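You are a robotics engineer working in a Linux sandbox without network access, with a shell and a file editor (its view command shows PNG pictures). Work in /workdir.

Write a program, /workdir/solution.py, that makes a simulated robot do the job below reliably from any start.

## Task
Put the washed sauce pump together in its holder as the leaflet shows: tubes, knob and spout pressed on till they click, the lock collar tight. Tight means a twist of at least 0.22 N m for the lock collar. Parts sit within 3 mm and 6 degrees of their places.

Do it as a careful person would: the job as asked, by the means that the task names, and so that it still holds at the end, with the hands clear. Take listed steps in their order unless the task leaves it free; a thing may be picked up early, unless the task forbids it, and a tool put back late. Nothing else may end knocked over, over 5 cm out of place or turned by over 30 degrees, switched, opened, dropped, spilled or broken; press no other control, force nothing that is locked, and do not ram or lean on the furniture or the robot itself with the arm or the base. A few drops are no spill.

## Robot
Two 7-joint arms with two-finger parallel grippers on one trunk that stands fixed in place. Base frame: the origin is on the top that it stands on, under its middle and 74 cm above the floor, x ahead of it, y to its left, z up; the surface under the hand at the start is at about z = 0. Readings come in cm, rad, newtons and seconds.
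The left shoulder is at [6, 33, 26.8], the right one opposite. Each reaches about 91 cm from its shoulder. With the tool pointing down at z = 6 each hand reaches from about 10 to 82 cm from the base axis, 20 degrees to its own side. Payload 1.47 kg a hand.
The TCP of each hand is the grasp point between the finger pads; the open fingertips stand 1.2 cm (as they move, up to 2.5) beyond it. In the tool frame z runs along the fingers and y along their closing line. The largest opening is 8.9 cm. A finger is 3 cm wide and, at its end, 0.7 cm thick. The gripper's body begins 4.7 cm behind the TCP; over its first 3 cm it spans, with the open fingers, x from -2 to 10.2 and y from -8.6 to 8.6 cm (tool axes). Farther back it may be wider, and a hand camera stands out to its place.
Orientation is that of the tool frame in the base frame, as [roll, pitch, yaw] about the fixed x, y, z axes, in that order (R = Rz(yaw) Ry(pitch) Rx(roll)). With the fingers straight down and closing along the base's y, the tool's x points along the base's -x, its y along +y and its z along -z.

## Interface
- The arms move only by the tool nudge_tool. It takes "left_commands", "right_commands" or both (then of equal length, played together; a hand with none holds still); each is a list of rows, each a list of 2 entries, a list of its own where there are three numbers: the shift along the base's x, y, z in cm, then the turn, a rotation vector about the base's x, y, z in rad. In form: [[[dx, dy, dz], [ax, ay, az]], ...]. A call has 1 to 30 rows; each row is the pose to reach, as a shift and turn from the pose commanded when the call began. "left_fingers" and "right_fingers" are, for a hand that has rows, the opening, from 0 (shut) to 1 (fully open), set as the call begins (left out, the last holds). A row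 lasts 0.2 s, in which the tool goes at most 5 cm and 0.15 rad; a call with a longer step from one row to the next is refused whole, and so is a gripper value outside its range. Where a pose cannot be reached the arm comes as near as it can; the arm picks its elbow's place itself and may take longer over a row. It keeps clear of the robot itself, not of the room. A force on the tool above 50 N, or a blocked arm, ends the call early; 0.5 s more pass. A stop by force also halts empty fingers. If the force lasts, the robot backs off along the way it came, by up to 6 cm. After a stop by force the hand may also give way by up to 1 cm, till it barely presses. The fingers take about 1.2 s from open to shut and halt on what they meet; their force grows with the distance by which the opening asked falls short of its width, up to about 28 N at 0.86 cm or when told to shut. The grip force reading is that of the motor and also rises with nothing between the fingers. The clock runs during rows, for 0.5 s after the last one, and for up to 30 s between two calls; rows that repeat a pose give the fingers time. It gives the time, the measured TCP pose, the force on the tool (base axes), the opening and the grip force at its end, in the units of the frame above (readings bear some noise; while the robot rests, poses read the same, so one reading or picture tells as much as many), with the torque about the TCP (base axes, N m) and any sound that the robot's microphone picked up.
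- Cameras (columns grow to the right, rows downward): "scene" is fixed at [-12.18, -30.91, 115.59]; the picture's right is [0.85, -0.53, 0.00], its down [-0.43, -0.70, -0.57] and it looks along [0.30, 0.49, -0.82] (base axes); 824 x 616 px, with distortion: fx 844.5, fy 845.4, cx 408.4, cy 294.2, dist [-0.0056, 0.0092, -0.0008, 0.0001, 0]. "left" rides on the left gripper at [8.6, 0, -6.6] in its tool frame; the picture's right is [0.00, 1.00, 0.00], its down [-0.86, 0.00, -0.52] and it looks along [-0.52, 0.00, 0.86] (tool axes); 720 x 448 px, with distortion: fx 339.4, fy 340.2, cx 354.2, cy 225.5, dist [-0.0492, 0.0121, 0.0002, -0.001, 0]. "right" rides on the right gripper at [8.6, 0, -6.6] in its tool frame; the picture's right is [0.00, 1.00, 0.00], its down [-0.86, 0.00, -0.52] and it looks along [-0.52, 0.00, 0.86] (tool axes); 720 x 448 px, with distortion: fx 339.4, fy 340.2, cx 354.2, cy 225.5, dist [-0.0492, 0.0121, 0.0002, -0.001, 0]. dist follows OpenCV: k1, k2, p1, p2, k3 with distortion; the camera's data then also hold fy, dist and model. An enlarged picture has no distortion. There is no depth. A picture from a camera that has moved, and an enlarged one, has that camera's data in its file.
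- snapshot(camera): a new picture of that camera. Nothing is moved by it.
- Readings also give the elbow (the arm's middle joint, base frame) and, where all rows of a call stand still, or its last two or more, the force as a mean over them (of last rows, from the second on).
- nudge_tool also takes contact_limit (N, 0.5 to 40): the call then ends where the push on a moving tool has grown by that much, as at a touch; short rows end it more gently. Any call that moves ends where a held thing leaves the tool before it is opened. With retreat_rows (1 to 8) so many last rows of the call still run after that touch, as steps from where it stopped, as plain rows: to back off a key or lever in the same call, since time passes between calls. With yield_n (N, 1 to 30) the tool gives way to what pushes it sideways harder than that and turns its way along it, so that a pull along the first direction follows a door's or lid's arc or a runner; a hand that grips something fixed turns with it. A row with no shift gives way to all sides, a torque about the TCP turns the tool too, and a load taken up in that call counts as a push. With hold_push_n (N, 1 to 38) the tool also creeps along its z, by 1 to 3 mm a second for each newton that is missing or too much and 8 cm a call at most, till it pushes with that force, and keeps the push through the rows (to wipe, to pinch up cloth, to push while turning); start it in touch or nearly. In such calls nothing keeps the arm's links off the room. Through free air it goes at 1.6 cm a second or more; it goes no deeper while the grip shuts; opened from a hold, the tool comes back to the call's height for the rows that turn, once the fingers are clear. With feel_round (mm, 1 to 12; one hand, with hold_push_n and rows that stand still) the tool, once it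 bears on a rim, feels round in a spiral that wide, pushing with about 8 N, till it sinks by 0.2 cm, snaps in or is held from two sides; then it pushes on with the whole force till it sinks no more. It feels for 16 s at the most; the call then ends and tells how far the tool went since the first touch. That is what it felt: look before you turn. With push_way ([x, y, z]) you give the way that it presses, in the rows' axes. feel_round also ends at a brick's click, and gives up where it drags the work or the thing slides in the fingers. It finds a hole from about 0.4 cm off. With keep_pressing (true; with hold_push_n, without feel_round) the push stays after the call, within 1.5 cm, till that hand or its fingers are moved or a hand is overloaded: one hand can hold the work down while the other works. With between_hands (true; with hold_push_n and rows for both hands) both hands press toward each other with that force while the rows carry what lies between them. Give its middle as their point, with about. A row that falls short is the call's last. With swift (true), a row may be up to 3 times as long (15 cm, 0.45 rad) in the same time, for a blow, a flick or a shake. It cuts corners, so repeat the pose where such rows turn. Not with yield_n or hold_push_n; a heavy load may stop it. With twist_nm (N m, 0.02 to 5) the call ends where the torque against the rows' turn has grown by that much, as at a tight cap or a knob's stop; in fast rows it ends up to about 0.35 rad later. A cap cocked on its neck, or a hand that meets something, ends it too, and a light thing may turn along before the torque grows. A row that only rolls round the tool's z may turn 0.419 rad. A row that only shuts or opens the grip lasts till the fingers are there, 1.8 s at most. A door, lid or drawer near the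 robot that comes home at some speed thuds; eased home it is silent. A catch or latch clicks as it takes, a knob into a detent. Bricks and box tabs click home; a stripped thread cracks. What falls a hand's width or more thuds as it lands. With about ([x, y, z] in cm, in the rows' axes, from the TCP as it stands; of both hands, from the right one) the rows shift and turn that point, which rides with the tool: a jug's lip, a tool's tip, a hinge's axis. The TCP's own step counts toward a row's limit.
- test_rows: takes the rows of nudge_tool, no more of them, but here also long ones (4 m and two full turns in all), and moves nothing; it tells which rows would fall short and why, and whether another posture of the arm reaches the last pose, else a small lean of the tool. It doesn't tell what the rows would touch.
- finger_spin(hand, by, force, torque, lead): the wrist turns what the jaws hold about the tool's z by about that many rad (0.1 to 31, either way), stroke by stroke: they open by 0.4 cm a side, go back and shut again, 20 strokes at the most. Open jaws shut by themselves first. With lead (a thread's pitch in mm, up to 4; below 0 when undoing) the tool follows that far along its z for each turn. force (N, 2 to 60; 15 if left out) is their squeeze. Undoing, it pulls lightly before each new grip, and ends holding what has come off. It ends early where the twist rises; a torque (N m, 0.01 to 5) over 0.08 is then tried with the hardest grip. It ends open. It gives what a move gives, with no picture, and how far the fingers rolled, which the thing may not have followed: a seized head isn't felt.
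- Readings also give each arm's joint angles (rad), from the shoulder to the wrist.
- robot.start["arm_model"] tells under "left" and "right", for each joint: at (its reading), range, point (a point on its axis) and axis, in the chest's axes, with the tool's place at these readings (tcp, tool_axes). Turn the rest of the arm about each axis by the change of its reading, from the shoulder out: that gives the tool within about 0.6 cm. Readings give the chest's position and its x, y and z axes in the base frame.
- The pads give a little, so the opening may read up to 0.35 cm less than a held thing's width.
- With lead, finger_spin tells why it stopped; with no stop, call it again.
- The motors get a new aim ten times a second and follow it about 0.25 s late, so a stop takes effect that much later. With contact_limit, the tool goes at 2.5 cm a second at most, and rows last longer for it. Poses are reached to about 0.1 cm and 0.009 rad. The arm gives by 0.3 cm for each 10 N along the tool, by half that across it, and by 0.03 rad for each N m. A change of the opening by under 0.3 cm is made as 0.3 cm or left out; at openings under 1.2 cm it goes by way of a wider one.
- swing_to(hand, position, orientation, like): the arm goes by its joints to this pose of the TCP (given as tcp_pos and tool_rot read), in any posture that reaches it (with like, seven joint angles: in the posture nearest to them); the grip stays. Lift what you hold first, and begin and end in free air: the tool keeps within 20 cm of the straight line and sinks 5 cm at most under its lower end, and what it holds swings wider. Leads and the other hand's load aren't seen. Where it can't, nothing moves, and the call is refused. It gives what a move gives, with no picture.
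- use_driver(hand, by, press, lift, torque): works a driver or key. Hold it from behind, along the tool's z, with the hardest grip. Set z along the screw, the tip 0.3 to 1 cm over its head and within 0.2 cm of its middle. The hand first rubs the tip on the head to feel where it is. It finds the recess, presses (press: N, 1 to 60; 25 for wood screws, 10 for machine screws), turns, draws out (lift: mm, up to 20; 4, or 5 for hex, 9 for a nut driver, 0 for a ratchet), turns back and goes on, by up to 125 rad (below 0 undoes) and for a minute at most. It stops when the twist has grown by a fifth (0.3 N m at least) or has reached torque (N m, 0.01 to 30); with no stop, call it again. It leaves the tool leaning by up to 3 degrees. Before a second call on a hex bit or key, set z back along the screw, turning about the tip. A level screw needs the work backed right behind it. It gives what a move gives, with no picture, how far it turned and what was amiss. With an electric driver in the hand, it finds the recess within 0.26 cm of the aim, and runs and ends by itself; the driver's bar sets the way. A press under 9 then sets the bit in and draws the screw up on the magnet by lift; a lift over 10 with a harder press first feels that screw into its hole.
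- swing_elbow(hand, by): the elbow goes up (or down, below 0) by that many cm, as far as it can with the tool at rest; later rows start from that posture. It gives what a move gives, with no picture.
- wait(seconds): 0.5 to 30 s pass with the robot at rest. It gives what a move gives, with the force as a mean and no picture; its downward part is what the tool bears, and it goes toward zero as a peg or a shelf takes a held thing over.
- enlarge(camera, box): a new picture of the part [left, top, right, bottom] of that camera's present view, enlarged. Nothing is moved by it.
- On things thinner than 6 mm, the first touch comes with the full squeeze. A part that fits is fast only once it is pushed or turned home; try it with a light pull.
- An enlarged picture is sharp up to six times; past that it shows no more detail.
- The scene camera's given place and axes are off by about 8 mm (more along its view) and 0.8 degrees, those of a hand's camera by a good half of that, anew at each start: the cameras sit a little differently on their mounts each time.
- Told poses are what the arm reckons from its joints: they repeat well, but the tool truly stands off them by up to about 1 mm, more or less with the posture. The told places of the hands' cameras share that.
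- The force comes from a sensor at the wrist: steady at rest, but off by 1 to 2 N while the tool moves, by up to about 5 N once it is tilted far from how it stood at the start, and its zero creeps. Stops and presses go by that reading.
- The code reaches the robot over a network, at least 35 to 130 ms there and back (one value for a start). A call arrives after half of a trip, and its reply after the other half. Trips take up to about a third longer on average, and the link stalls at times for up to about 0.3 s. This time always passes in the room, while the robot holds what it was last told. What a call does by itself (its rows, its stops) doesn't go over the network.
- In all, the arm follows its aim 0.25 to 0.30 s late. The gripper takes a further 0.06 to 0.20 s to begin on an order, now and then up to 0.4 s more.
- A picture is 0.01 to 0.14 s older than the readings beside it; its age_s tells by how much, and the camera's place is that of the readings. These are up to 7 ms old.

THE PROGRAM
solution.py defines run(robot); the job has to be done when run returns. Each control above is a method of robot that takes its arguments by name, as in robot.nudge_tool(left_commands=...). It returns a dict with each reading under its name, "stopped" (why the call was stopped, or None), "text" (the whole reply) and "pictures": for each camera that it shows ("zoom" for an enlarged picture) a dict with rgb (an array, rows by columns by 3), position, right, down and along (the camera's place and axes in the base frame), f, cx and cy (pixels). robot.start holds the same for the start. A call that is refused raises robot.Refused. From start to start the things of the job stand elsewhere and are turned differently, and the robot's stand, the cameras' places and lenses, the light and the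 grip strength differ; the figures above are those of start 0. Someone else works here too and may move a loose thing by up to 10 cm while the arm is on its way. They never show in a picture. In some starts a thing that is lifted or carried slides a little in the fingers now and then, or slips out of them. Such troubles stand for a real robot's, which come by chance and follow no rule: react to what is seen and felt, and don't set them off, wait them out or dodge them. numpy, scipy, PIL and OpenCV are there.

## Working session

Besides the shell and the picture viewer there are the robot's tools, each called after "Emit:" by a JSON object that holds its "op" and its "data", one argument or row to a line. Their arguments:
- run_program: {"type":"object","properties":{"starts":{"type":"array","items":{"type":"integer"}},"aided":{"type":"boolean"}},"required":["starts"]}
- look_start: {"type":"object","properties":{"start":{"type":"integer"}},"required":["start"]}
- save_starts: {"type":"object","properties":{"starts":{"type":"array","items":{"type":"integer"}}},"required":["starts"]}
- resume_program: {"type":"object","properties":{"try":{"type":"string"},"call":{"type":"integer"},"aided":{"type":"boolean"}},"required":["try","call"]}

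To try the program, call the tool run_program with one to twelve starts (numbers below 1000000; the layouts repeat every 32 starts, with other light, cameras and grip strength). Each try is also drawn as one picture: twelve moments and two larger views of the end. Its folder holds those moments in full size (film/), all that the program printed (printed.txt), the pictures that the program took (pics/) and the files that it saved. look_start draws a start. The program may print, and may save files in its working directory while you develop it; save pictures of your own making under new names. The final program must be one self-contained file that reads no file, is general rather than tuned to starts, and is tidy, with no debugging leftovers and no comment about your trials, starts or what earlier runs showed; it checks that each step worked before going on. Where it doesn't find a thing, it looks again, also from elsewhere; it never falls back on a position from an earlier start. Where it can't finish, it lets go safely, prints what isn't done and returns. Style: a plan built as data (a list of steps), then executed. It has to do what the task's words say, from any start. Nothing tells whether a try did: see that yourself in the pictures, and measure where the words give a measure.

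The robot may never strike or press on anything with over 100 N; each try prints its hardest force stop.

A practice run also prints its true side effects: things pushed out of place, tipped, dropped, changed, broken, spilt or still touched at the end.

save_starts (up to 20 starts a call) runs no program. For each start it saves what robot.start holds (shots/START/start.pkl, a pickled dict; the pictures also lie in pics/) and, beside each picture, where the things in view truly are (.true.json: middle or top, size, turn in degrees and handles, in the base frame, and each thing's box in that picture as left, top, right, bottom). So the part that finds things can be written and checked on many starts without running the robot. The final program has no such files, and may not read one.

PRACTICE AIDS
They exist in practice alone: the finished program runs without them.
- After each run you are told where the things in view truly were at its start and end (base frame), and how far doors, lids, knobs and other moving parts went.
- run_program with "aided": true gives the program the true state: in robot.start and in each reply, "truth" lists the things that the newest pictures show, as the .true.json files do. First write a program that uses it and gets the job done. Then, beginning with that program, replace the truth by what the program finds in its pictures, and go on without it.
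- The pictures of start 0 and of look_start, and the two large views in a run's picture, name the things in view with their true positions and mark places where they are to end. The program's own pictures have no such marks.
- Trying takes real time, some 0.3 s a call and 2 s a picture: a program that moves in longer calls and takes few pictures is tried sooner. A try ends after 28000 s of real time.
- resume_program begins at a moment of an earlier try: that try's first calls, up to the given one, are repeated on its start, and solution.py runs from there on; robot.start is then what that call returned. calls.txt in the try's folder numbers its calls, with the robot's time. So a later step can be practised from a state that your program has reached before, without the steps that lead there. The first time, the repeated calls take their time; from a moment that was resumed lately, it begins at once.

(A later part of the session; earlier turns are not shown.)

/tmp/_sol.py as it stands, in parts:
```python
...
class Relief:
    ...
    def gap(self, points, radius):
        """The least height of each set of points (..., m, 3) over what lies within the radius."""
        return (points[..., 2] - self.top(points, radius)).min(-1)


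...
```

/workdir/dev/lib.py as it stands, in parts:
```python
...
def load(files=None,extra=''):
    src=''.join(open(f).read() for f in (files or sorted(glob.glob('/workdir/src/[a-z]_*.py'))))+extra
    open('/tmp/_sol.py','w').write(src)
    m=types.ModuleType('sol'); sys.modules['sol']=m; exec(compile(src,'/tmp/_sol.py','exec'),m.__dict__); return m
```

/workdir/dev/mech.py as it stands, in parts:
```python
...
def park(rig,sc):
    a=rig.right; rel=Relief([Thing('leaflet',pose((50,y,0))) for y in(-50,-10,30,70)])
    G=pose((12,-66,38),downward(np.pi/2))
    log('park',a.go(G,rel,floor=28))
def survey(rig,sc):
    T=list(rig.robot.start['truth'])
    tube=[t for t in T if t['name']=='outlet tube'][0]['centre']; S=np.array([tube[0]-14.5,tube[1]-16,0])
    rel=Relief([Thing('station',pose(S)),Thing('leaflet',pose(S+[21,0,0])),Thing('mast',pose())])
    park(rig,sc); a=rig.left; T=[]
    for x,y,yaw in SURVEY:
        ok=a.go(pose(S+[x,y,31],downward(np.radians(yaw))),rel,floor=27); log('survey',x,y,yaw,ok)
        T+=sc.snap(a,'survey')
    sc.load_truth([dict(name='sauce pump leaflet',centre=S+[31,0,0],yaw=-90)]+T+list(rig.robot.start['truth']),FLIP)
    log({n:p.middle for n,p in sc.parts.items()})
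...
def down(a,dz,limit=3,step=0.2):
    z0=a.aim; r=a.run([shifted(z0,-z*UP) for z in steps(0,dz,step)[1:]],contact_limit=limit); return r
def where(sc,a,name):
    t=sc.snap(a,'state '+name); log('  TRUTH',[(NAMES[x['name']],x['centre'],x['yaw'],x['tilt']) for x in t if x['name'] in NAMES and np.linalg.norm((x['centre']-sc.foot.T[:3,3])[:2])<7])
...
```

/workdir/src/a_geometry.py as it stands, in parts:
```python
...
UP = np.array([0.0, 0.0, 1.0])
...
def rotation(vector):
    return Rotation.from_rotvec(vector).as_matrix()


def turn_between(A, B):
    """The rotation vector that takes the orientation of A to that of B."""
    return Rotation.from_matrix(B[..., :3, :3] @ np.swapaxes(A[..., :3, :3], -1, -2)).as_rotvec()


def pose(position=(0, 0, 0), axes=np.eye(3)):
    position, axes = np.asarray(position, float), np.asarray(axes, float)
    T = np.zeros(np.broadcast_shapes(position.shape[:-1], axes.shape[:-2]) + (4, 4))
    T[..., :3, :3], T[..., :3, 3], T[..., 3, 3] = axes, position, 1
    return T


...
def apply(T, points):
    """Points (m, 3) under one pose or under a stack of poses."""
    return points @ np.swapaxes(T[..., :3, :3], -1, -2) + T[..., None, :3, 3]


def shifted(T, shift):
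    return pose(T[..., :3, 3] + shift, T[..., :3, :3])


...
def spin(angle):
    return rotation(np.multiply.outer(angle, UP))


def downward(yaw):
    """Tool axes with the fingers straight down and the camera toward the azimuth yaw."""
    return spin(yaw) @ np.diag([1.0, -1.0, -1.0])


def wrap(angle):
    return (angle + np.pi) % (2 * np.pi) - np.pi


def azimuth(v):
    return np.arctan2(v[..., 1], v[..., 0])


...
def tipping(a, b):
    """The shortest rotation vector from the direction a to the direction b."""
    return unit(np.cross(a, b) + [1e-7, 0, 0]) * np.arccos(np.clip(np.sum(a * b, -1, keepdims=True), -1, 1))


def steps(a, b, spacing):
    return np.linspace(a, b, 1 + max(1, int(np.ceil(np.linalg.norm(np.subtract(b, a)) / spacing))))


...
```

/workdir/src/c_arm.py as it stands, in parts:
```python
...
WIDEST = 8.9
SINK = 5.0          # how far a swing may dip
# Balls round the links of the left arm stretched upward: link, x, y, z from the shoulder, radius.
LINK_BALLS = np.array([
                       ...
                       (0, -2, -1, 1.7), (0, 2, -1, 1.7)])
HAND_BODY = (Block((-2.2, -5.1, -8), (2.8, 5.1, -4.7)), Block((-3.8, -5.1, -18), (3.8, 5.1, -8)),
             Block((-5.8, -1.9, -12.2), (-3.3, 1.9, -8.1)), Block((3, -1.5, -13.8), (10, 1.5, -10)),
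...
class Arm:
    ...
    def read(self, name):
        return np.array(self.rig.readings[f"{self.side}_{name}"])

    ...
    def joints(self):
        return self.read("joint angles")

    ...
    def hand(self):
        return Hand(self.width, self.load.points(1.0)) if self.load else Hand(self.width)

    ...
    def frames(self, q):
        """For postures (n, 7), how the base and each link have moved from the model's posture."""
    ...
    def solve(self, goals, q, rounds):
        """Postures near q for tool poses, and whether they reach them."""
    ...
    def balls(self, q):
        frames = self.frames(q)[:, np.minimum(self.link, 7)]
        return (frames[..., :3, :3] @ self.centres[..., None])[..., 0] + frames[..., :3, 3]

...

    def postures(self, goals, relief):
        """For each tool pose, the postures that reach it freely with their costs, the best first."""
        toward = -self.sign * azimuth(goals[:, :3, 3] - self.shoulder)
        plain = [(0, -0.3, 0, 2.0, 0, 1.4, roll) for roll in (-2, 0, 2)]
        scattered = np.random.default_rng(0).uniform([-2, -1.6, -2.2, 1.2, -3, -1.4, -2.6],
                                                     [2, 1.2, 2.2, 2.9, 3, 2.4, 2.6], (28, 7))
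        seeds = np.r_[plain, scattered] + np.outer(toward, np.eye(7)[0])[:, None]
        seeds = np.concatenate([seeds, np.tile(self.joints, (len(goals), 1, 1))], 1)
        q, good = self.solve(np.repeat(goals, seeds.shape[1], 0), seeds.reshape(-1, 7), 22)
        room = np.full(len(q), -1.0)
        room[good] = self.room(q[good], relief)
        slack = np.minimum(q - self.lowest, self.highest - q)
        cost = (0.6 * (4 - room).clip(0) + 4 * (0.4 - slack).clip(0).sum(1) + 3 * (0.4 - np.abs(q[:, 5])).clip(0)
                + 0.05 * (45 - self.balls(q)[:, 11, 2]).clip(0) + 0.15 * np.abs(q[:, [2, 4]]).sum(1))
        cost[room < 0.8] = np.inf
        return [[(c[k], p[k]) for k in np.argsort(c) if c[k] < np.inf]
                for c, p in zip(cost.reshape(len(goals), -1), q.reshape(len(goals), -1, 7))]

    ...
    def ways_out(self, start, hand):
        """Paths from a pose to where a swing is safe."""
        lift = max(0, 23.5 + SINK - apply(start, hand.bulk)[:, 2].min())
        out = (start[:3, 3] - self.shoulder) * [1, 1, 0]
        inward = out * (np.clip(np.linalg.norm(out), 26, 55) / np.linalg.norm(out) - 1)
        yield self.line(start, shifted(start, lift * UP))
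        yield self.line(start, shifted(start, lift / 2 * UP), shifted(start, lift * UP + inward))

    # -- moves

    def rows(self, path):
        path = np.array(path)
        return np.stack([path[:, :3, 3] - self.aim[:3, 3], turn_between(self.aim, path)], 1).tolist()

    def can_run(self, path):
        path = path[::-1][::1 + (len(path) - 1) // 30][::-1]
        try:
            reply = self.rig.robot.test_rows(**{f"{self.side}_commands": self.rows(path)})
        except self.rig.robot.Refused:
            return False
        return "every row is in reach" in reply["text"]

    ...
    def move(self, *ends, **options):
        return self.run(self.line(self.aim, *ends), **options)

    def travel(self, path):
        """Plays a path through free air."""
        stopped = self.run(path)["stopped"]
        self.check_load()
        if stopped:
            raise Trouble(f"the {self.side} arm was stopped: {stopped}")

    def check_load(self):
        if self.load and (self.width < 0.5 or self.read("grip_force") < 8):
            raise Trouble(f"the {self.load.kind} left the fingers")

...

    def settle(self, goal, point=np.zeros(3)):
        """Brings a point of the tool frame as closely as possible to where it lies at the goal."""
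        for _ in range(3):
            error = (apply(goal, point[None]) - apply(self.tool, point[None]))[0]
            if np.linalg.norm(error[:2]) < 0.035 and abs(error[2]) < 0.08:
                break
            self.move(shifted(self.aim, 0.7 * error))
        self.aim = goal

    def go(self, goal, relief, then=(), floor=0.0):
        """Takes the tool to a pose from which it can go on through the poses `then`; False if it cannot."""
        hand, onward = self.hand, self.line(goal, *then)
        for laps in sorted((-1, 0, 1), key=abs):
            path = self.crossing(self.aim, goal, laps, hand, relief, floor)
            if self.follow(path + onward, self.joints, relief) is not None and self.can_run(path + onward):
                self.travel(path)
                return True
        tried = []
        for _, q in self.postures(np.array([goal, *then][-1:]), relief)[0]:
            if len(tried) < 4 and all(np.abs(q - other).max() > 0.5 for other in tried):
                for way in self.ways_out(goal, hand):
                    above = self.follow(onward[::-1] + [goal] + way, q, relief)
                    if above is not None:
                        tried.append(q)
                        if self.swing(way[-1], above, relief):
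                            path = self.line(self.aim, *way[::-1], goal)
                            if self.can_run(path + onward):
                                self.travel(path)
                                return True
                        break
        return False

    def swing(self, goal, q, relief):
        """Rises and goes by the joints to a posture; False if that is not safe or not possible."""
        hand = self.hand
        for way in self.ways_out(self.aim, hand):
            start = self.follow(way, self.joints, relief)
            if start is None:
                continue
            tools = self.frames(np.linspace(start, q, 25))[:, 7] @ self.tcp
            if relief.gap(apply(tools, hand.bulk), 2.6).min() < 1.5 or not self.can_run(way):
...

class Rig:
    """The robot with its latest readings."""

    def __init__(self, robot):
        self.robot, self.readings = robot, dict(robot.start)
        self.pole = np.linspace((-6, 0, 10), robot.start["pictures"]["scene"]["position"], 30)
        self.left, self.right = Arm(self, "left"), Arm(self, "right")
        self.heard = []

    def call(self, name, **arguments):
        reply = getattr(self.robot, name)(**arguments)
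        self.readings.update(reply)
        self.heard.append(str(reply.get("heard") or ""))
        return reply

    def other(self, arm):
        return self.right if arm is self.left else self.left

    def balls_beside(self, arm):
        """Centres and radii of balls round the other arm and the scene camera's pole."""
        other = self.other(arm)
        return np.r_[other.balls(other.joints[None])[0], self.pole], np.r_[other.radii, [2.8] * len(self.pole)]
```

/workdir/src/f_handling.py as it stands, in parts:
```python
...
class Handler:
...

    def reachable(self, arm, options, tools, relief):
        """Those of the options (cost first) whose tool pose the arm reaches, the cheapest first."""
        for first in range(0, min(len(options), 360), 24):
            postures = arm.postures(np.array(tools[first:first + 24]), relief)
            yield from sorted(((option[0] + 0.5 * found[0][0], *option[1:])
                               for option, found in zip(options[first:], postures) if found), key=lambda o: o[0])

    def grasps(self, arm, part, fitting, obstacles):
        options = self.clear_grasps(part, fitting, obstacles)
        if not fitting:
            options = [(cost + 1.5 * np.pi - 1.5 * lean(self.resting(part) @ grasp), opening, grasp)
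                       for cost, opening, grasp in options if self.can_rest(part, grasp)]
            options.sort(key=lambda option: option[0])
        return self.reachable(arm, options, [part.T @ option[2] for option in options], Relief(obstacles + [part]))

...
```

```bash
cd /workdir; cat runs/011_start0/log.txt | cut -c1-260 | head -70; cat dev/lib.py dev/plantest.py dev/montage.py; ls runs/011_start0 runs/011_start0/pics
```

```text
2 t6.9 nudge r 30  p [21.48, -64.96, 37.19] r [3.138, -0.002, 1.761] F [-0.2, -0.2, -0.2] M [0.04, -0.03, 0.01] w 8.88 0.0 q [-0.13 -0.58 -0.69  2.   -0.36  1.6  -2.51]  
3 t8.4 nudge r 5  p [11.96, -66.0, 38.01] r [-3.14, -0.005, 1.573] F [-0.3, -0.2, 0.1] M [0.04, -0.05, 0.0] w 8.88 0.0 q [-0.28 -0.71 -0.71  2.01 -0.44  1.7  -2.48]  
park True
5 t10.5 nudge l 7  p [24.62, 51.55, 31.0] r [3.141, 0.002, -3.141] F [0.4, 0.0, 0.0] M [0.01, 0.05, -0.01] w 8.88 0.2 q [-1.06 -0.77  0.19  2.43  0.13  1.47  2.2 ]  
survey -5.4 20 180 True
6 snapshot {'camera': 'left'}
8 t13.0 nudge l 9  p [24.56, 31.45, 31.03] r [3.141, 0.0, -3.141] F [0.5, -0.1, -0.1] M [0.01, 0.07, 0.0] w 8.88 0.1 q [-0.82 -1.23  0.42  2.53  0.41  1.79  2.56]  
survey -5.4 0 180 True
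9 snapshot {'camera': 'left'}
10 test left left hand would fall short: row 14, 15, 16, 17, 18, 19, 20, 21, 22, 23, 24, 25 (row 14: the arm would meet the robot's body; short by 0.4 cm and 2.566 rad; another posture of the arm reaches the last pose)
12 t14.1 nudge l 1  p [24.58, 31.48, 31.04] r [3.141, 0.0, -3.141] F [0.4, -0.1, -0.1] M [0.02, 0.06, -0.01] w 8.88 0.0 q [-0.83 -1.23  0.42  2.52  0.41  1.79  2.56]  
13 t20.3 swing l 0  p [24.59, 11.51, 31.03] r [-3.141, -0.005, 3.14] F [0.1, 0.5, 0.0] M [-0.07, 0.02, 0.0] w 8.88 0.1 q [ 0.91 -0.67 -0.04  2.39 -0.02  1.43 -2.26]  
15 t21.3 nudge l 2  p [24.59, 11.53, 31.02] r [-3.141, -0.005, 3.141] F [0.1, 0.4, 0.0] M [-0.06, 0.02, 0.0] w 8.88 0.1 q [ 0.91 -0.67 -0.04  2.39 -0.02  1.43 -2.26]  
survey -5.4 -20 180 True
16 snapshot {'camera': 'left'}
18 t25.1 nudge l 15  p [33.02, 21.48, 31.04] r [-3.141, -0.004, -1.574] F [0.0, 0.0, 0.0] M [0.0, -0.01, 0.0] w 8.88 0.1 q [ 0.41 -0.64 -0.01  2.37 -0.    1.41 -1.17]  
survey 3 -10 -90 True
19 snapshot {'camera': 'left'}
21 t28.8 nudge l 15  p [46.0, 3.48, 31.02] r [-3.14, -0.004, -3.14] F [0.1, 0.0, 0.0] M [-0.01, 0.01, -0.01] w 8.88 0.1 q [ 0.68  0.06 -0.04  1.73  0.01  1.35 -2.51]  
survey 16 -28 180 True
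22 snapshot {'camera': 'left'}
23 test left left hand would fall short: row 27 (row 27: joint 7 at its end (1 is at the shoulder); short by 0.2 cm and 1.658 rad; another posture of the arm reaches the last pose)
25 t29.9 nudge l 1  p [45.98, 3.5, 31.03] r [-3.14, -0.004, -3.138] F [0.1, 0.0, 0.1] M [0.0, 0.0, -0.01] w 8.88 0.1 q [ 0.68  0.06 -0.04  1.73  0.01  1.35 -2.51]  
26 t34.1 swing l 0  p [43.38, 11.49, 31.04] r [3.14, -0.003, -0.002] F [0.0, 0.2, -0.1] M [-0.02, -0.02, -0.01] w 8.88 0.2 q [ 0.52 -0.17  0.01  1.99  0.    1.32  0.52]  
28 t35.1 nudge l 2  p [43.39, 11.48, 31.03] r [3.14, -0.003, -0.004] F [0.0, 0.2, -0.1] M [-0.02, -0.02, 0.0] w 8.88 0.1 q [ 0.52 -0.17  0.01  1.99  0.    1.32  0.52]  
survey 13.4 -20 0 True
29 snapshot {'camera': 'left'}
31 t37.6 nudge l 9  p [22.97, 11.48, 30.97] r [-3.14, 0.0, -0.001] F [0.1, 0.2, 0.1] M [-0.03, 0.0, 0.0] w 8.88 0.0 q [ 0.7  -0.72  0.14  2.41  0.09  1.45  0.8 ]  
survey -7 -20 0 True
32 snapshot {'camera': 'left'}
34 t40.8 nudge l 12  p [43.44, 31.55, 30.94] r [3.141, 0.002, -0.001] F [0.0, 0.3, -0.2] M [-0.03, -0.01, 0.0] w 8.88 0.1 q [ 0.48 -0.38 -0.37  2.16 -0.14  1.35  0.17]  
survey 13.4 0 0 True
35 snapshot {'camera': 'left'}
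37 t44.5 nudge l 15  p [33.01, 49.5, 30.99] r [-3.138, 0.0, 1.574] F [0.1, 0.0, -0.2] M [0.0, 0.01, 0.0] w 8.88 0.0 q [-0.05 -0.61 -0.37  2.31 -0.21  1.41  1.25]  
survey 3 18 90 True
38 snapshot {'camera': 'left'}
40 t48.3 nudge l 15  p [45.96, 59.47, 30.96] r [3.14, -0.002, 3.142] F [0.0, 0.1, -0.1] M [-0.02, 0.0, -0.01] w 8.88 0.0 q [-0.25  0.   -0.33  1.81 -0.    1.34  2.56]  
survey 16 28 180 True
41 snapshot {'camera': 'left'}
43 t54.5 nudge l 27  p [43.42, 51.47, 30.98] r [3.142, -0.002, 0.0] F [0.0, 0.4, 0.1] M [-0.05, 0.0, -0.01] w 8.88 0.0 q [-0.05 -0.23 -0.36  2.03 -0.08  1.32 -0.39]  
survey 13.4 20 0 True
44 snapshot {'camera': 'left'}
46 t57.0 nudge l 9  p [22.93, 51.47, 30.98] r [3.142, -0.002, 0.002] F [0.3, 0.2, 0.0] M [-0.02, 0.04, -0.01] w 8.88 0.1 q [-0.22 -0.89 -0.39  2.45 -0.3   1.55 -0.46]  
survey -7 20 0 True
47 snapshot {'camera': 'left'}
{'ball 1': array([22.4 , 33.7 ,  0.65]), 'ball 2': array([42.6 , 39.8 ,  0.65]), 'spring': array([45.6 , 34.1 ,  2.25]), 'plunger': array([33.8, 58.1,  5.8]), 'cover': array([28.1,  3.6,  0.4]), 'ring 1': array([ 9.1, 11.2,  0.6]), 'ring 2': array([22.5, 17.2,
== handy ball 1
48 t59.4 nudge l 1 {'left_fingers': 0.37} p [22.98, 51.48, 30.99] r [3.142, -0.002, 0.002] F [0.3, 0.2, 0.1] M [-0.02, 0.04, -0.01] w 3.32 0.0 q [-0.22 -0.89 -0.39  2.44 -0.3   1.55 -0.46]  
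50 t60.3 nudge l 1  p [22.98, 51.48, 30.99] r [3.142, -0.002, 0.002] F [0.3, 0.1, 0.2] M [-0.02, 0.03, -0.01] w 3.32 0.1 q [-0.22 -0.89 -0.39  2.44 -0.3   1.55 -0.46]  
51 t64.9 swing l 0  p [22.36, 33.66, 30.96] r [3.141, 0.0, 0.263] F [0.1, 0.1, 0.3] M [-0.02, 0.02, -0.01] w 3.32 0.1 q [ 1.35 -0.91 -0.58  2.38  2.69 -1.58 -1.92]  
53 t67.1 nudge l 8  p [22.35, 33.7, 9.19] r [3.141, 0.001, 0.265] F [0.0, 0.6, 0.2] M [-0.1, 0.0, 0.0] w 3.32 0.0 q [ 1.37 -0.75 -0.99  2.87  2.35 -0.93 -1.79]  
54 enlarge {'camera': 'left', 'box': [255, 154, 452, 277]}
  look ball 1 [22.4  33.7   0.65] ([22.4, 33.7, 0.7], 94.0, 0)
55 t69.4 nudge l 2 {'contact_limit': 4} p [22.35, 33.73, 5.24] r [3.141, 0.0, 0.263] F [0.0, 0.3, 0.0] M [-0.05, 0.0, -0.01] w 3.32 0.0 q [ 1.46 -0.61 -1.14  2.91  2.25 -0.74 -1.73]  
56 t70.2 nudge l 1  p [22.43, 33.66, 5.26] r [3.141, 0.0, 0.265] F [0.2, 0.3, 0.0] M [-0.05, 0.03, -0.01] w 3.32 0.1 q [ 1.46 -0.61 -1.14  2.91  2.25 -0.74 -1.73]  
57 t71.0 nudge l 1  p [22.43, 33.66, 5.26] r [3.141, 0.0, 0.265] F [0.2, 0.3, 0.1] M [-0.05, 0.03, -0.01] w 3.32 0.0 q [ 1.46 -0.61 -1.14  2.91  2.25 -0.74 -1.73]  
58 t71.8 nudge l 1  p [22.36, 33.72, 5.24] r [3.141, 0.0, 0.265] F [0.3, 0.4, -0.1] M [-0.07, 0.04, -0.01] w 3.32 0.1 q [ 1.45 -0.62 -1.14  2.91  2.25 -0.74 -1.73]  
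59 t73.7 nudge l 7 {'contact_limit': 4} p [22.4, 33.73, 2.75] r [3.141, 0.0, 0.265] F [0.1, 0.4, 0.0] M [-0.06, 0.02, 0.0] w 3.32 0.1 q [ 1.56 -0.5  -1.27  2.93  2.19 -0.59 -1.68]  
60 t75.1 nudge l 1 {'left_fingers': 0.0} p [22.41, 33.73, 2.74] r [3.141, 0.0, 0.265] F [0.2, 0.3, 0.0] M [-0.04, 0.02, 0.0] w 1.28 27.4 q [ 1.56 -0.5  -1.27  2.93  2.19 -0.59 -1.68]  
61 t75.9 nudge l 1  p [22.39, 33.71, 5.26] r [3.141, 0.0, 0.263] F [0.1, -0.1, -0.5] M [0.01, 0.0, -0.01] w 1.28 27.7 q [ 1.46 -0.62 -1.14  2.91  2.25 -0.74 -1.73]  
63 t78.6 nudge l 8  p [22.32, 33.71, 31.27] r [3.141, 0.0, 0.265] F [0.0, 0.2, -0.3] M [-0.03, -0.01, -0.01] w 1.28 27.5 q [ 1.34 -0.9  -0.58  2.37  2.7  -1.58 -1.93]  
64 swing_to REFUSED it found no way there; nothing moved
66 t79.5 nudge l 1  p [22.31, 33.72, 31.23] r [3.141, 0.0, 0.265] F [0.0, 0.3, -0.4] M [-0.05, 0.0, -0.01] w 1.28 27.7 q [ 1.34 -0.9  -0.58  2.37  2.7  -1.58 -1.93]  
67 swing_to REFUSED it found no way there; nothing moved
69 t80.5 nudge l 1  p [22.32, 33.72, 31.23] r [3.141, 0.0, 0.265] F [0.0, 0.4, -0.3] M [-0.06, -0.01, -0.01] w 1.28 28.5 q [ 1.34 -0.9  -0.58  2.37  2.7  -1.58 -1.93]  
70 swing_to REFUSED it found no way there; nothing moved
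72 t81.4 nudge l 1  p [22.32, 33.72, 31.23] r [3.141, 0.0, 0.265] F [0.0, 0.2, -0.3] M [-0.03, -0.01, -0.01] w 1.28 27.6 q [ 1.34 -0.9  -0.58  2.37  2.7  -1.58 -1.93]  
73 swing_to REFUSED it found no way there; nothing moved
75 t82.4 nudge l 1  p [22.32, 33.72, 31.23] r [3.141, 0.0, 0.265] F [0.0, 0.2, -0.3] M [-0.04, -0.01, -0.01] w 1.28 28.6 q [ 1.34 -0.9  -0.58  2.37  2.7  -1.58 -1.93]  
76 swing_to REFUSED it found no way there; nothing moved
import glob,sys,os,types,pickle,json
def load(files=None,extra=''):
    src=''.join(open(f).read() for f in (files or sorted(glob.glob('/workdir/src/[a-z]_*.py'))))+extra
    open('/tmp/_sol.py','w').write(src)
    m=types.ModuleType('sol'); sys.modules['sol']=m; exec(compile(src,'/tmp/_sol.py','exec'),m.__dict__); return m
import sys,time; sys.path.insert(0,'/workdir/dev')
from lib import *
import numpy as np
S=load(extra=open('/workdir/dev/truthscene.py').read())
for s in map(int,sys.argv[1:]):
  for flip in (False,True):
    class R: start=pickle.load(open(f'/workdir/shots/{s}/start.pkl','rb'))
    rig=S.Rig(R); sc=S.Scene(rig)
    rig.readings['right_joint angles']=[-1.4,-0.7,0,2.3,0,1.5,0]
    T=sum((json.load(open(f'/workdir/shots/{s}/pics/000_{c}.true.json'))['things'] for c in('scene','left','right')),[])
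    tube=[t for t in T if t['name']=='outlet tube'][0]['centre']
    sc.load_truth([dict(name='valve foot',centre=[tube[0]-14.5,tube[1]-16]),dict(name='sauce pump leaflet',centre=[tube[0]+16.5,tube[1]-16],yaw=-90)]+T,flip)
    H=S.Handler(sc); out=[]; t0=time.time()
    for n,p in sc.parts.items():
        if flip and S.lean(p.T)<0.5: continue
        if H.is_handy(n): continue
        r=None
        for c,o,g in H.grasps(rig.left,p,False,sc.things(without=p)):
            pl=next(H.free_places(rig.left,p,g),None)
            if pl is not None:
                r=f"c{c:.1f} gap{(o-S.GRIPS[p.kind].width)/2:.1f} tilt{np.degrees(np.pi-S.lean(p.T@g)):.0f}/{np.degrees(np.pi-S.lean(pl@g)):.0f}"; break
        out.append(f"{n}({p.middle[0]:.0f},{p.middle[1]:.0f}) {sc.lying_on(p) or ''} {r or 'NONE!!!'}")
    print(s,' | '.join(out),f'{time.time()-t0:.0f}s')
import sys, cv2, numpy as np
def montage(ims, cols, scale=1.0, labels=None):
    ims=[cv2.resize(i,None,fx=scale,fy=scale,interpolation=cv2.INTER_AREA if scale<1 else cv2.INTER_CUBIC) for i in ims]
    h=max(i.shape[0] for i in ims); w=max(i.shape[1] for i in ims)
    rows=(len(ims)+cols-1)//cols
    M=np.zeros((rows*h,cols*w,3),np.uint8)
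    for k,i in enumerate(ims):
        if i.ndim==2: i=cv2.cvtColor(i,cv2.COLOR_GRAY2BGR)
        r,c=divmod(k,cols); M[r*h:r*h+i.shape[0],c*w:c*w+i.shape[1]]=i
        if labels: cv2.putText(M,str(labels[k]),(c*w+4,r*h+18),0,0.6,(0,255,255),2)
    return M
if __name__=='__main__':
    out=sys.argv[1]; cols=int(sys.argv[2]); sc=float(sys.argv[3]); fs=sys.argv[4:]
    cv2.imwrite(out,montage([cv2.imread(f) for f in fs],cols,sc,[f.replace('/pics','').replace('.png','')[-22:] for f in fs]))
runs/011_start0:
calls.txt
film
film.png
log.txt
pics
pics.pkl
printed.txt
solution.py

runs/011_start0/pics:
000_left.json
000_left.png
000_right.json
000_right.png
000_scene.json
000_scene.png
007_left.json
007_left.png
011_left.json
011_left.png
019_left.json
019_left.png
022_left.json
022_left.png
026_left.json
026_left.png
034_left.json
034_left.png
037_left.json
037_left.png
041_left.json
041_left.png
044_left.json
044_left.png
048_left.json
048_left.png
052_left.json
052_left.png
055_left.json
055_left.png
064_zoom.json
064_zoom.png
```

View /workdir/start0/pics/000_scene.png

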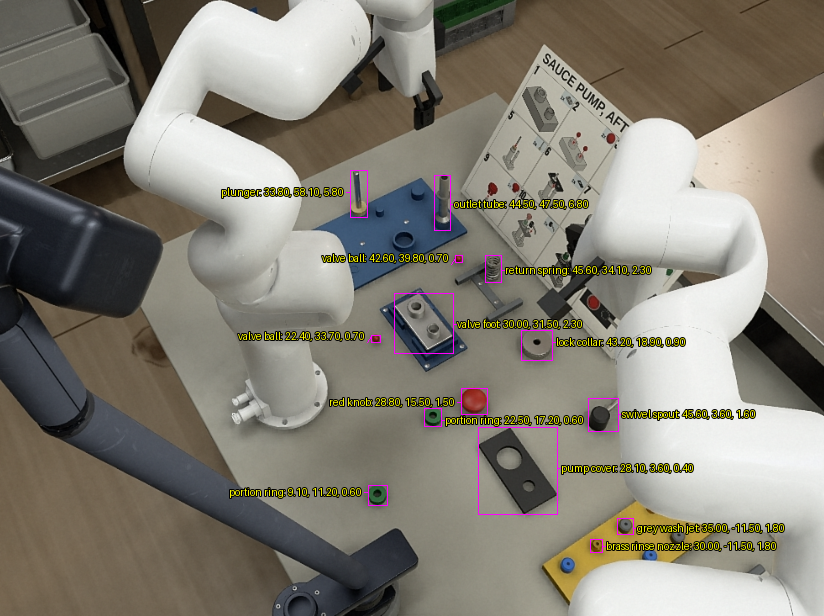

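View /workdir/runs/011_start0/film.png

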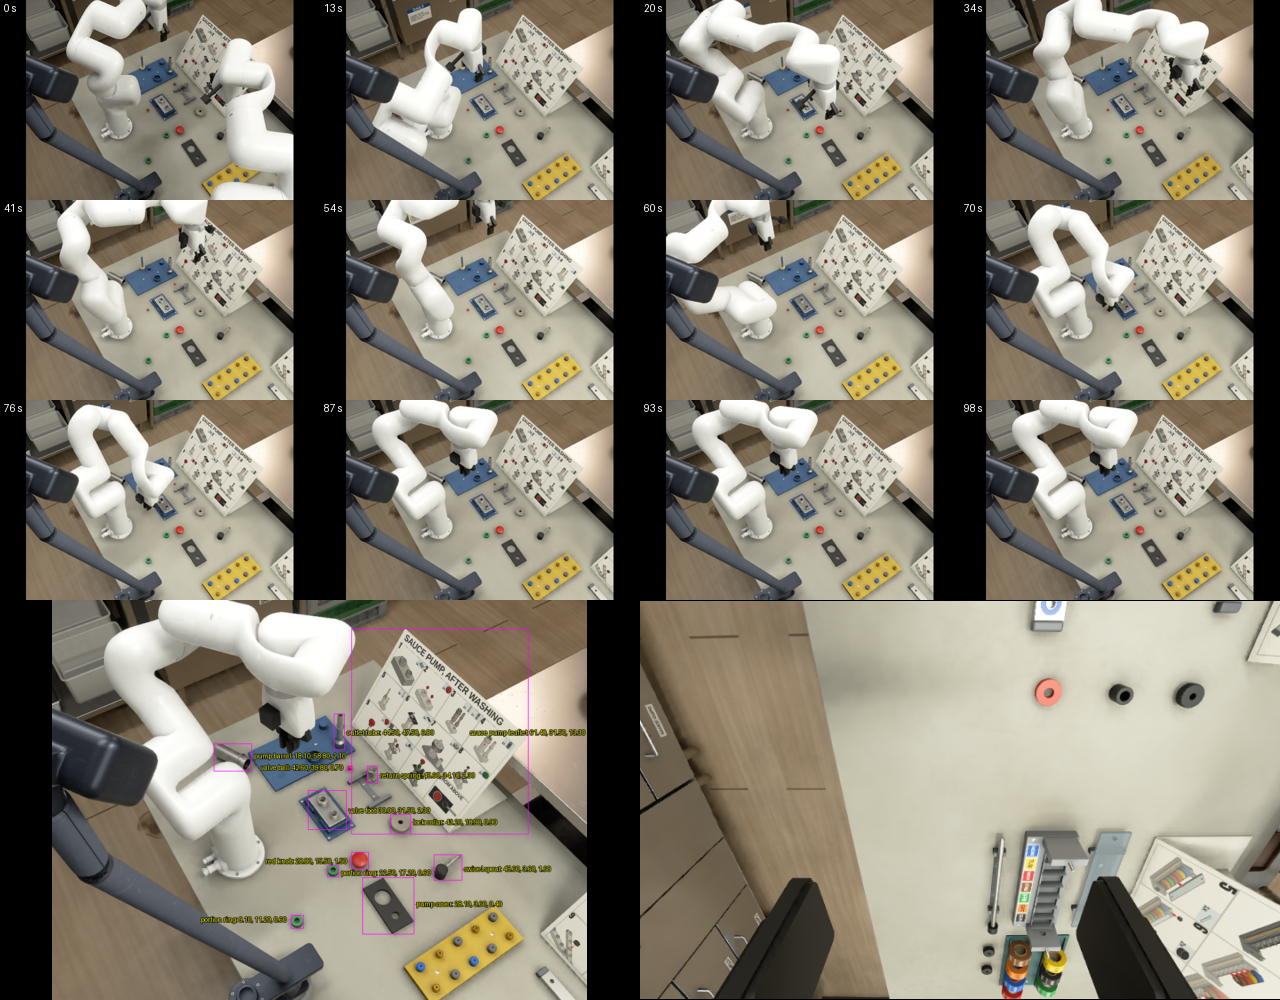

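```bash
cd /workdir; python - <<'EOF'
s=open('src/c_arm.py').read()
a=s.index("    def postures(self, goals, relief):")
b=s.index("    # -- moves")
new='''    def polar(self, tools):
        """Tool poses as distance from the shoulder, azimuth, height, roll and a vector of tilt."""
        out, tilt = tools[:, :3, 3] - self.shoulder, tipping(-UP, tools[:, :3, 2])
        around = azimuth(out)
        roll = wrap(azimuth((rotation(-tilt) @ tools[:, :3, :1])[..., 0]) - around)
        return np.c_[np.hypot(out[:, 0], out[:, 1]), around, tools[:, 2, 3], roll,
                     (spin(-around) @ tilt[..., None])[..., 0]]

    def from_polar(self, k):
        places = self.shoulder * [1, 1, 0] + np.c_[k[:, 0] * np.cos(k[:, 1]), k[:, 0] * np.sin(k[:, 1]), k[:, 2]]
        return pose(places, spin(k[:, 1]) @ rotation(k[:, 4:]) @ downward(k[:, 3]))

    def present_polar(self):
        """The commanded pose in polar form, with the roll counted as the wrist is wound."""
        k, wound = self.polar(self.aim[None])[0], self.sign * self.joints[6]
        k[3] = wound + wrap(k[3] - wound)
        return k

    def gates(self, k):
        """For polar poses, the like ones high over the table, and the plain postures there."""
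        hang = max(0, self.load.points(1.0)[:, 2].max() - 2.5) if self.load else 0
        gates = np.clip(k, [29, -3, GATE + hang, -2.7, 0, 0, 0], [42, 3, GATE + hang, 2.7, 0, 0, 0])
        seeds = [0, -0.5, 0, 2.2, 0, 1.35, 0] + self.sign * gates[:, [1, 0, 0, 0, 0, 0, 3]] * [-1, 0, 0, 0, 0, 0, 1]
        return gates, self.solve(self.from_polar(gates), seeds, 4)[0]

    def approaches(self, goals, relief):
        """For tool poses, what it costs to reach them from their gates, and the postures in which that ends."""
        ends = self.polar(goals)
        gates, q = self.gates(ends)
        for part in (0.2, 0.4, 0.6, 0.8, 0.9):
            q = self.solve(self.from_polar(gates + part * (ends - gates)), q, 2)[0]
        q, good = self.solve(goals, q, 5)
        room, slack = self.room(q, relief), np.minimum(q - self.lowest, self.highest - q)
        cost = 0.6 * (4 - room).clip(0) + 4 * (0.35 - slack).clip(0).sum(1) + 3 * (0.4 - q[:, 5]).clip(0)
        return np.where(good & (room > 0.8) & (q[:, 5] > 0.15), cost, np.inf), q

    def follow(self, path, relief):
        """The posture in which the arm would end a path of tool poses, or None if it cannot follow."""
        passed = [self.joints]
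        for goal in path:
            q, good = self.solve(goal[None], passed[-1][None], 4)
            if not good[0] or np.abs(q[0] - passed[-1]).max() > 0.7:
                return None
            passed.append(q[0])
        room = self.room(np.array(passed), relief)
        return passed[-1] if room.min() > min(0.5, room[0] - 0.5) else None

    # -- paths

    def line(self, start, *ends):
        """Tool poses a row apart along straight lines."""
        path = []
        for end in ends:
            shift, turn = end[:3, 3] - start[:3, 3], turn_between(start, end)
            parts = steps(0, 1, 1 / max(np.linalg.norm(shift) / 3.5, np.linalg.norm(turn) / 0.13, 1))[1:, None]
            path.extend(pose(start[:3, 3] + parts * shift, rotation(parts * turn) @ start[:3, :3]))
            start = end
        return path

    def crossing(self, end, relief, floor):
        """A path to a polar pose: up, round the shoulder over everything and no lower than floor, and down."""
        start = self.present_polar()
        change = end - start
        rows = max(np.linalg.norm([change[0], change[1] * max(start[0], end[0]), change[2]]) / 3.5,
                   (np.hypot(change[1] + change[3], np.linalg.norm(change[4:]))
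                    + abs(change[1]) * max(np.linalg.norm(start[4:]), np.linalg.norm(end[4:]))) / 0.13, 1)
        arc = self.from_polar(start + steps(0, 1, 1 / rows)[:, None] * change)
        goal, points = arc[-1].copy(), apply(arc, self.hand.bulk)
        needed = arc[:, 2, 3] + np.maximum(2 - relief.gap(points, 2.6), floor - points[..., 2].min(1))
        rising, falling = np.maximum.accumulate(needed), np.maximum.accumulate(needed[::-1])[::-1]
        apart = np.abs(np.arange(len(arc))[:, None] - np.arange(len(arc))).clip(1) - 1
        arc[:, 2, 3] = np.maximum(arc[:, 2, 3], (np.minimum(rising, falling) - 2.0 * apart).max(1))
        return self.line(self.aim, *arc, goal)

'''
s=s[:a]+new+s[b:]
a=s.index("    def settle(self")
b=s.index("class Rig:")
new='''    def settle(self, goal, point=np.zeros(3)):
        """Brings a point of the tool frame as closely as possible to where it lies at the goal."""
        error = (apply(goal, point[None]) - apply(self.tool, point[None]))[0]
        if np.linalg.norm(error[:2]) > 0.07:
            self.move(shifted(self.aim, 0.6 * error))

    def cross(self, end, relief, onward=(), floor=0.0, like=None):
        """Goes to a polar pose if the arm can go on from there, and would end in a posture like the given one."""
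        path = self.crossing(end, relief, floor)
        q = self.follow([*path, *onward], relief)
        if q is None or (like is not None and np.abs(q - like).max() > 0.75) or not self.can_run([*path, *onward]):
            return False
        self.travel(path)
        return True

    def go(self, goal, relief, then=(), floor=0.0):
        """Takes the tool to a pose from which it can go on through the poses `then`; False if it cannot."""
        (cost,), (q,) = self.approaches(np.array([goal, *then][-1:]), relief)
        end, onward = self.polar(goal[None])[0], self.line(goal, *then)
        return cost < np.inf and (self.cross(end, relief, onward, floor, q)
                                  or (self.swing(end, relief) and self.cross(end, relief, onward, floor)))

    def swing(self, end, relief):
        """Rises and goes by the joints to the gate of a polar pose; False if that is not safe or not possible."""
        (here, there), (_, q) = self.gates(np.array([self.present_polar(), end]))
        if not self.cross(here, relief):
            return False
        tools = self.frames(np.linspace(self.joints, q, 25))[:, 7] @ self.tcp
        if relief.gap(apply(tools, self.hand.bulk), 2.6).min() < 1.5:
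            return False
        goal = self.from_polar(there[None])[0]
        try:
            reply = self.rig.call("swing_to", hand=self.side, position=goal[:3, 3].tolist(), like=q.tolist(),
                                  orientation=Rotation.from_matrix(goal[:3, :3]).as_euler("xyz").tolist())
        except self.rig.robot.Refused:
            return False
        self.aim = self.tool if reply["stopped"] else goal
        self.check_load()
        return not reply["stopped"]


'''
s=s[:a]+new+s[b:]
s=s.replace('SINK = 5.0          # how far a swing may dip\n','GATE = 30.0         # the height at which the hand swings by its joints\n')
s=s.replace('''        self.pole = np.linspace((-6, 0, 10), robot.start["pictures"]["scene"]["position"], 30)\n''','')
s=s.replace('''np.r_[other.balls(other.joints[None])[0], self.pole], np.r_[other.radii, [2.8] * len(self.pole)]''','''np.r_[other.balls(other.joints[None])[0], POLE_BALLS[:, :3]], np.r_[other.radii, POLE_BALLS[:, 3]]''')
s=s.replace('''HAND_BODY = (''','''# Balls round the pole between the arms and its head.
POLE_BALLS = np.r_[np.linspace((0, 0, 10, 3), (-12.7, 0, 51, 3), 12), np.linspace((-13, 0, 54, 4), (-17, 0, 70, 4), 5),
                   [(-12, 0, 80, 9)]]
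HAND_BODY = (''')
s=s.replace("the other arm and the scene camera's pole","the other arm and the pole")
open('src/c_arm.py','w').write(s)
s=open('src/f_handling.py').read()
a=s.index("    def reachable(self")
b=s.index("    def grasps(self")
s=s[:a]+'''    def reachable(self, arm, options, tools, relief):
        """Those of the options (cost first) whose tool pose the arm reaches, the cheapest first."""
        for first in range(0, len(options), 120):
            costs = arm.approaches(np.array(tools[first:first + 120]), relief)[0]
            yield from sorted(((option[0] + 0.5 * cost, *option[1:])
                               for option, cost in zip(options[first:], costs) if cost < np.inf), key=lambda o: o[0])

'''+s[b:]
open('src/f_handling.py','w').write(s)
EOF
time python dev/plantest.py $(seq 0 31) 2>&1 | cut -c1-330
```

```text
0 ball 1(22,34)  c4.0 gap1.0 tilt30/30 | ring 1(9,11)  c1.6 gap1.0 tilt0/0 2s
0  0s
1 ball 2(43,58)  c4.0 gap0.9 tilt30/30 | cover(18,40)  c3.7 gap1.0 tilt15/15 | ring 2(19,18)  c2.1 gap1.0 tilt15/15 | barrel(27,62)  c2.3 gap1.0 tilt25/60 | knob(33,23)  c0.2 gap1.0 tilt0/0 | spout(46,43)  c0.4 gap0.9 tilt0/0 4s
1 barrel(27,62)  c2.3 gap1.0 tilt25/60 1s
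2 spring(33,11)  c0.0 gap1.0 tilt0/0 | cover(42,8)  NONE!!! | ring 1(31,-4)  c0.4 gap1.0 tilt0/0 | barrel(20,32)  c3.2 gap1.0 tilt40/45 | collar(14,13)  c2.1 gap1.0 tilt0/0 | knob(23,-5)  c0.0 gap1.0 tilt0/0 5s
2 barrel(20,32)  c3.2 gap1.0 tilt40/45 1s
3 ball 1(55,58)  c3.6 gap1.0 tilt30/30 | spring(29,19)  c0.3 gap1.0 tilt0/0 | cover(40,35)  c0.4 gap1.0 tilt0/0 | barrel(42,59)  c3.5 gap1.0 tilt37/60 | collar(20,34)  c3.1 gap1.0 tilt30/30 4s
3 barrel(42,59)  c5.1 gap0.6 tilt37/60 0s
4 cover(42,33)  c0.7 gap1.0 tilt0/0 | ring 1(44,46)  c1.8 gap1.0 tilt15/15 | ring 2(21,37)  c4.0 gap1.0 tilt30/30 | barrel(22,68)  c2.6 gap1.0 tilt27/60 | knob(15,40)  c2.0 gap1.0 tilt30/30 3s
4 barrel(22,68)  c2.6 gap1.0 tilt27/60 0s
5 ball 1(58,29)  c2.8 gap1.0 tilt15/15 | ball 2(12,-4)  c3.6 gap1.0 tilt30/30 | spring(37,10)  c3.4 gap0.9 tilt30/60 | cover(46,6)  c3.3 gap0.6 tilt0/0 | ring 1(13,-27)  c4.0 gap1.0 tilt30/30 | barrel(16,23)  c3.9 gap1.0 tilt42/45 3s
5 spring(37,10)  c7.1 gap0.6 tilt33/60 | barrel(16,23)  c3.2 gap1.0 tilt42/45 1s
6 ball 2(18,42)  c3.8 gap1.0 tilt30/30 | plunger(17,35)  c1.9 gap1.0 tilt30/30 | ring 2(36,34)  c0.5 gap1.0 tilt0/0 | barrel(33,54)  c2.6 gap1.0 tilt27/60 | collar(31,17)  c0.4 gap1.0 tilt0/0 6s
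6 barrel(33,54)  c2.9 gap1.0 tilt42/45 1s
7 cover(41,-2)  c0.4 gap1.0 tilt0/0 | barrel(40,26)  c2.9 gap1.0 tilt26/60 | collar(25,-10)  c0.2 gap1.0 tilt0/0 3s
7 barrel(40,26)  NONE!!! 0s
8 ball 1(23,25)  c3.3 gap1.0 tilt15/15 | ball 2(17,43)  c3.8 gap1.0 tilt30/30 | cover(37,19)  c0.6 gap1.0 tilt0/0 | ring 1(38,21) ['cover'] NONE!!! | ring 2(20,31)  c4.1 gap1.0 tilt30/30 | barrel(39,56)  NONE!!! | collar(19,18)  c1.5 gap1.0 tilt15/15 3s
8 barrel(39,56)  c2.8 gap1.0 tilt57/30 0s
9 ball 2(18,28)  NONE!!! | spring(18,52)  c1.2 gap1.0 tilt0/0 | ring 2(24,26)  c2.2 gap1.0 tilt15/15 | barrel(22,35)  NONE!!! | collar(10,14)  c1.5 gap1.0 tilt15/15 4s
9 barrel(22,35)  c3.2 gap0.9 tilt27/60 0s
10 spring(24,21)  c1.2 gap1.0 tilt0/0 | cover(35,12)  NONE!!! | barrel(22,4)  c3.0 gap1.0 tilt27/60 | spout(34,-15)  c0.0 gap1.0 tilt0/0 4s
10 barrel(22,4)  NONE!!! 0s
11 ball 1(22,4)  c0.4 gap1.0 tilt0/0 | barrel(17,25)  NONE!!! | collar(22,-28)  c1.2 gap1.0 tilt15/15 | spout(51,-26)  c1.0 gap1.0 tilt15/15 4s
11 barrel(17,25)  c2.8 gap1.0 tilt27/60 1s
12 ball 1(19,15)  c2.6 gap0.6 tilt0/0 | ball 2(21,4)  c0.4 gap1.0 tilt0/0 | plunger(16,19)  c4.2 gap0.9 tilt36/60 | cover(13,8)  c0.8 gap1.0 tilt0/0 | ring 2(38,-33)  c1.0 gap1.0 tilt0/0 | barrel(49,29)  NONE!!! 4s
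12 plunger(16,19)  NONE!!! | barrel(49,29)  c2.8 gap1.0 tilt57/30 1s
13 ball 1(3,11)  c2.8 gap0.9 tilt0/0 | spring(34,-6)  c0.0 gap1.0 tilt0/0 | cover(54,34)  c0.4 gap1.0 tilt0/0 | ring 1(24,10)  c0.6 gap1.0 tilt0/0 | barrel(14,13)  NONE!!! 4s
13 barrel(14,13)  c2.9 gap1.0 tilt27/60 1s
14 ball 1(38,26)  c0.8 gap0.9 tilt0/0 | plunger(24,37)  c5.6 gap0.6 tilt36/60 | ring 2(19,17)  c2.1 gap1.0 tilt15/15 | barrel(33,43)  c2.6 gap1.0 tilt21/60 | knob(16,44)  c1.9 gap1.0 tilt30/30 4s
14 plunger(24,37)  NONE!!! | barrel(33,43)  c2.7 gap1.0 tilt36/45 1s
15 ball 2(13,54)  c2.6 gap1.0 tilt0/0 | spring(17,28)  c2.1 gap1.0 tilt30/30 | plunger(25,37)  c5.1 gap1.0 tilt51/45 | cover(47,37)  NONE!!! | barrel(36,33)  NONE!!! 5s
15 plunger(25,37)  NONE!!! | barrel(36,33)  c3.0 gap0.9 tilt27/60 1s
16 ball 2(9,22)  c4.0 gap1.0 tilt30/30 | cover(29,14)  c0.5 gap1.0 tilt0/0 | ring 1(13,-6)  c3.0 gap0.6 tilt0/0 | barrel(32,33)  c3.2 gap0.9 tilt27/60 | spout(40,2)  c0.0 gap1.0 tilt0/0 3s
16 barrel(32,33)  NONE!!! 0s
17 plunger(24,-1)  c0.0 gap1.0 tilt0/0 | cover(14,6)  c0.8 gap1.0 tilt0/0 | ring 1(28,-10)  c0.4 gap1.0 tilt0/0 | barrel(32,13)  c6.3 gap0.6 tilt38/60 | knob(40,3)  c0.0 gap1.0 tilt0/0 | spout(10,-4)  c1.0 gap1.0 tilt15/15 6s
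17 barrel(32,13)  c2.9 gap1.0 tilt35/60 0s
18 ball 2(24,2)  c1.4 gap0.9 tilt0/0 | spring(24,27)  c1.1 gap1.0 tilt15/15 | cover(38,6)  c0.7 gap1.0 tilt0/0 | ring 1(25,-9)  c0.4 gap1.0 tilt0/0 | barrel(34,27)  c5.4 gap0.6 tilt42/45 | knob(12,-6)  c0.8 gap1.0 tilt15/15 5s
18 barrel(34,27)  c4.7 gap1.0 tilt31/60 1s
19 ball 1(33,-9)  c0.4 gap1.0 tilt0/0 | plunger(54,28)  c0.8 gap1.0 tilt15/15 | ring 1(16,14)  c1.6 gap1.0 tilt0/0 | barrel(31,36)  c2.4 gap1.0 tilt27/60 4s
19 barrel(31,36)  c3.3 gap0.9 tilt57/30 1s
20 plunger(38,-7)  c0.0 gap1.0 tilt0/0 | cover(39,-15)  c0.8 gap1.0 tilt0/0 | ring 1(34,-15) ['cover'] NONE!!! | ring 2(40,-18) ['cover'] NONE!!! | barrel(39,35)  c2.4 gap1.0 tilt27/60 5s
20 barrel(39,35)  c4.4 gap1.0 tilt31/60 1s
21 ball 2(16,-0)  c0.4 gap1.0 tilt0/0 | spring(26,27)  c1.3 gap1.0 tilt15/15 | ring 1(12,5)  c2.3 gap0.9 tilt15/15 | barrel(41,40)  c2.4 gap1.0 tilt27/60 4s
21 barrel(41,40)  c4.4 gap1.0 tilt31/60 1s
22 ball 1(32,12)  c0.8 gap0.9 tilt0/0 | ball 2(29,23)  c2.4 gap0.9 tilt0/0 | spring(15,21)  NONE!!! | ring 1(33,6)  c0.8 gap0.9 tilt0/0 | barrel(32,38)  c2.6 gap1.0 tilt27/60 | collar(5,20)  c3.1 gap1.0 tilt30/30 | knob(12,7)  c0.9 gap1.0 tilt15/15 | spout(9,-2)  c1.2 gap1.0 tilt15/15 4s
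22 spring(15,21)  NONE!!! | barrel(32,38)  c4.7 gap1.0 tilt31/60 1s
23 ball 1(11,51)  c3.2 gap1.0 tilt15/15 | ball 2(39,34)  c1.4 gap0.6 tilt0/0 | cover(22,51)  c2.4 gap1.0 tilt0/0 | ring 1(29,41)  c1.3 gap0.9 tilt0/0 | ring 2(17,25)  c4.0 gap1.0 tilt30/30 | barrel(35,39)  c4.2 gap1.0 tilt42/45 | collar(19,40)  c2.8 gap1.0 tilt30/30 | spout(31,3)  c0.0 gap1.0 tilt0/0 5s
23 barrel(35,39)  c3.4 gap0.9 tilt27/60 0s
24 ball 2(39,20)  c6.1 gap0.3 tilt30/30 | spring(24,34)  c1.2 gap1.0 tilt15/15 | barrel(42,3)  c3.0 gap0.9 tilt36/60 4s
24 barrel(42,3)  c4.4 gap0.6 tilt36/60 1s
25 plunger(40,10)  c1.2 gap1.0 tilt2/45 | barrel(38,10)  NONE!!! | spout(17,4)  c0.0 gap1.0 tilt0/0 3s
25 plunger(40,10)  c1.2 gap1.0 tilt2/45 | barrel(38,10) ['plunger'] NONE!!! 1s
26 ball 2(40,22)  c2.0 gap0.6 tilt0/0 | cover(42,8)  c0.5 gap1.0 tilt0/0 | ring 1(23,8)  c0.5 gap1.0 tilt0/0 | barrel(15,12)  c5.9 gap0.6 tilt27/60 | collar(24,-29)  c1.4 gap1.0 tilt0/0 | spout(34,-15)  c0.0 gap1.0 tilt0/0 4s
26 barrel(15,12)  c2.7 gap1.0 tilt27/60 0s
27 ball 2(38,50)  c5.7 gap0.6 tilt45/45 | ring 1(7,12)  c2.4 gap1.0 tilt15/15 | barrel(15,46)  NONE!!! | knob(18,16)  c1.0 gap1.0 tilt15/15 3s
27 barrel(15,46)  c2.6 gap1.0 tilt27/60 0s
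28 ball 1(38,3)  c0.4 gap1.0 tilt0/0 | ball 2(36,18)  NONE!!! | spring(22,34)  c1.3 gap1.0 tilt15/15 | plunger(31,-10)  c0.0 gap1.0 tilt0/0 | cover(16,6)  c0.6 gap1.0 tilt0/0 | barrel(17,20)  NONE!!! 7s
28 barrel(17,20)  c2.8 gap1.0 tilt27/60 1s
29 ball 1(19,40)  c3.8 gap1.0 tilt30/30 | ball 2(39,52)  c4.0 gap0.9 tilt30/30 | cover(35,16)  c0.4 gap1.0 tilt0/0 | ring 1(34,14) ['cover'] NONE!!! | barrel(17,56)  NONE!!! | spout(33,40)  c2.4 gap0.6 tilt0/0 3s
29 barrel(17,56)  c2.5 gap1.0 tilt27/60 1s
30 cover(16,7)  c0.7 gap1.0 tilt0/0 | ring 1(38,3)  c0.4 gap1.0 tilt0/0 | ring 2(14,-21)  c1.8 gap1.0 tilt15/15 | barrel(24,26)  c4.3 gap0.9 tilt26/60 3s
30 barrel(24,26)  c4.1 gap0.6 tilt26/60 0s
31 ball 1(38,9)  c1.4 gap0.9 tilt0/0 | ball 2(50,-4)  c3.0 gap0.6 tilt0/0 | plunger(40,7)  c2.8 gap0.9 tilt33/45 | cover(42,1) ['plunger'] c0.4 gap1.0 tilt0/0 | ring 1(11,1)  c3.8 gap0.6 tilt15/15 | barrel(29,23)  c2.6 gap1.0 tilt27/60 | knob(23,8)  c0.1 gap1.0 tilt0/0 | spout(32,-11)  c0.0 gap1.0 tilt0/0 4s
31 plunger(40,7)  c3.4 gap0.9 tilt18/60 | barrel(29,23)  c2.5 gap1.0 tilt27/60 1s
real	2m25.297s
user	3m27.531s
sys	0m11.683s
```

```bash
cd /workdir; python - <<'EOF'
s=open('dev/mech.py').read()
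s=s.replace("ok=a.go(pose(S+[x,y,31],downward(np.radians(yaw))),rel,floor=27);","k=a.polar(pose(S+[x,y,31],downward(np.radians(yaw)))[None]); k[0,0]=np.clip(k[0,0],29,62); k[0,3]=np.clip(k[0,3],-2.7,2.7); ok=a.go(a.from_polar(k)[0],rel,floor=27);")
s=s.replace("G=pose((12,-66,38),downward(np.pi/2))","G=pose((12,-66,38),downward(0.))")
open('dev/mech.py','w').write(s)
EOF
cat src/[a-z]_*.py dev/truthscene.py dev/mech.py > solution.py
```

```text
(no output)
```

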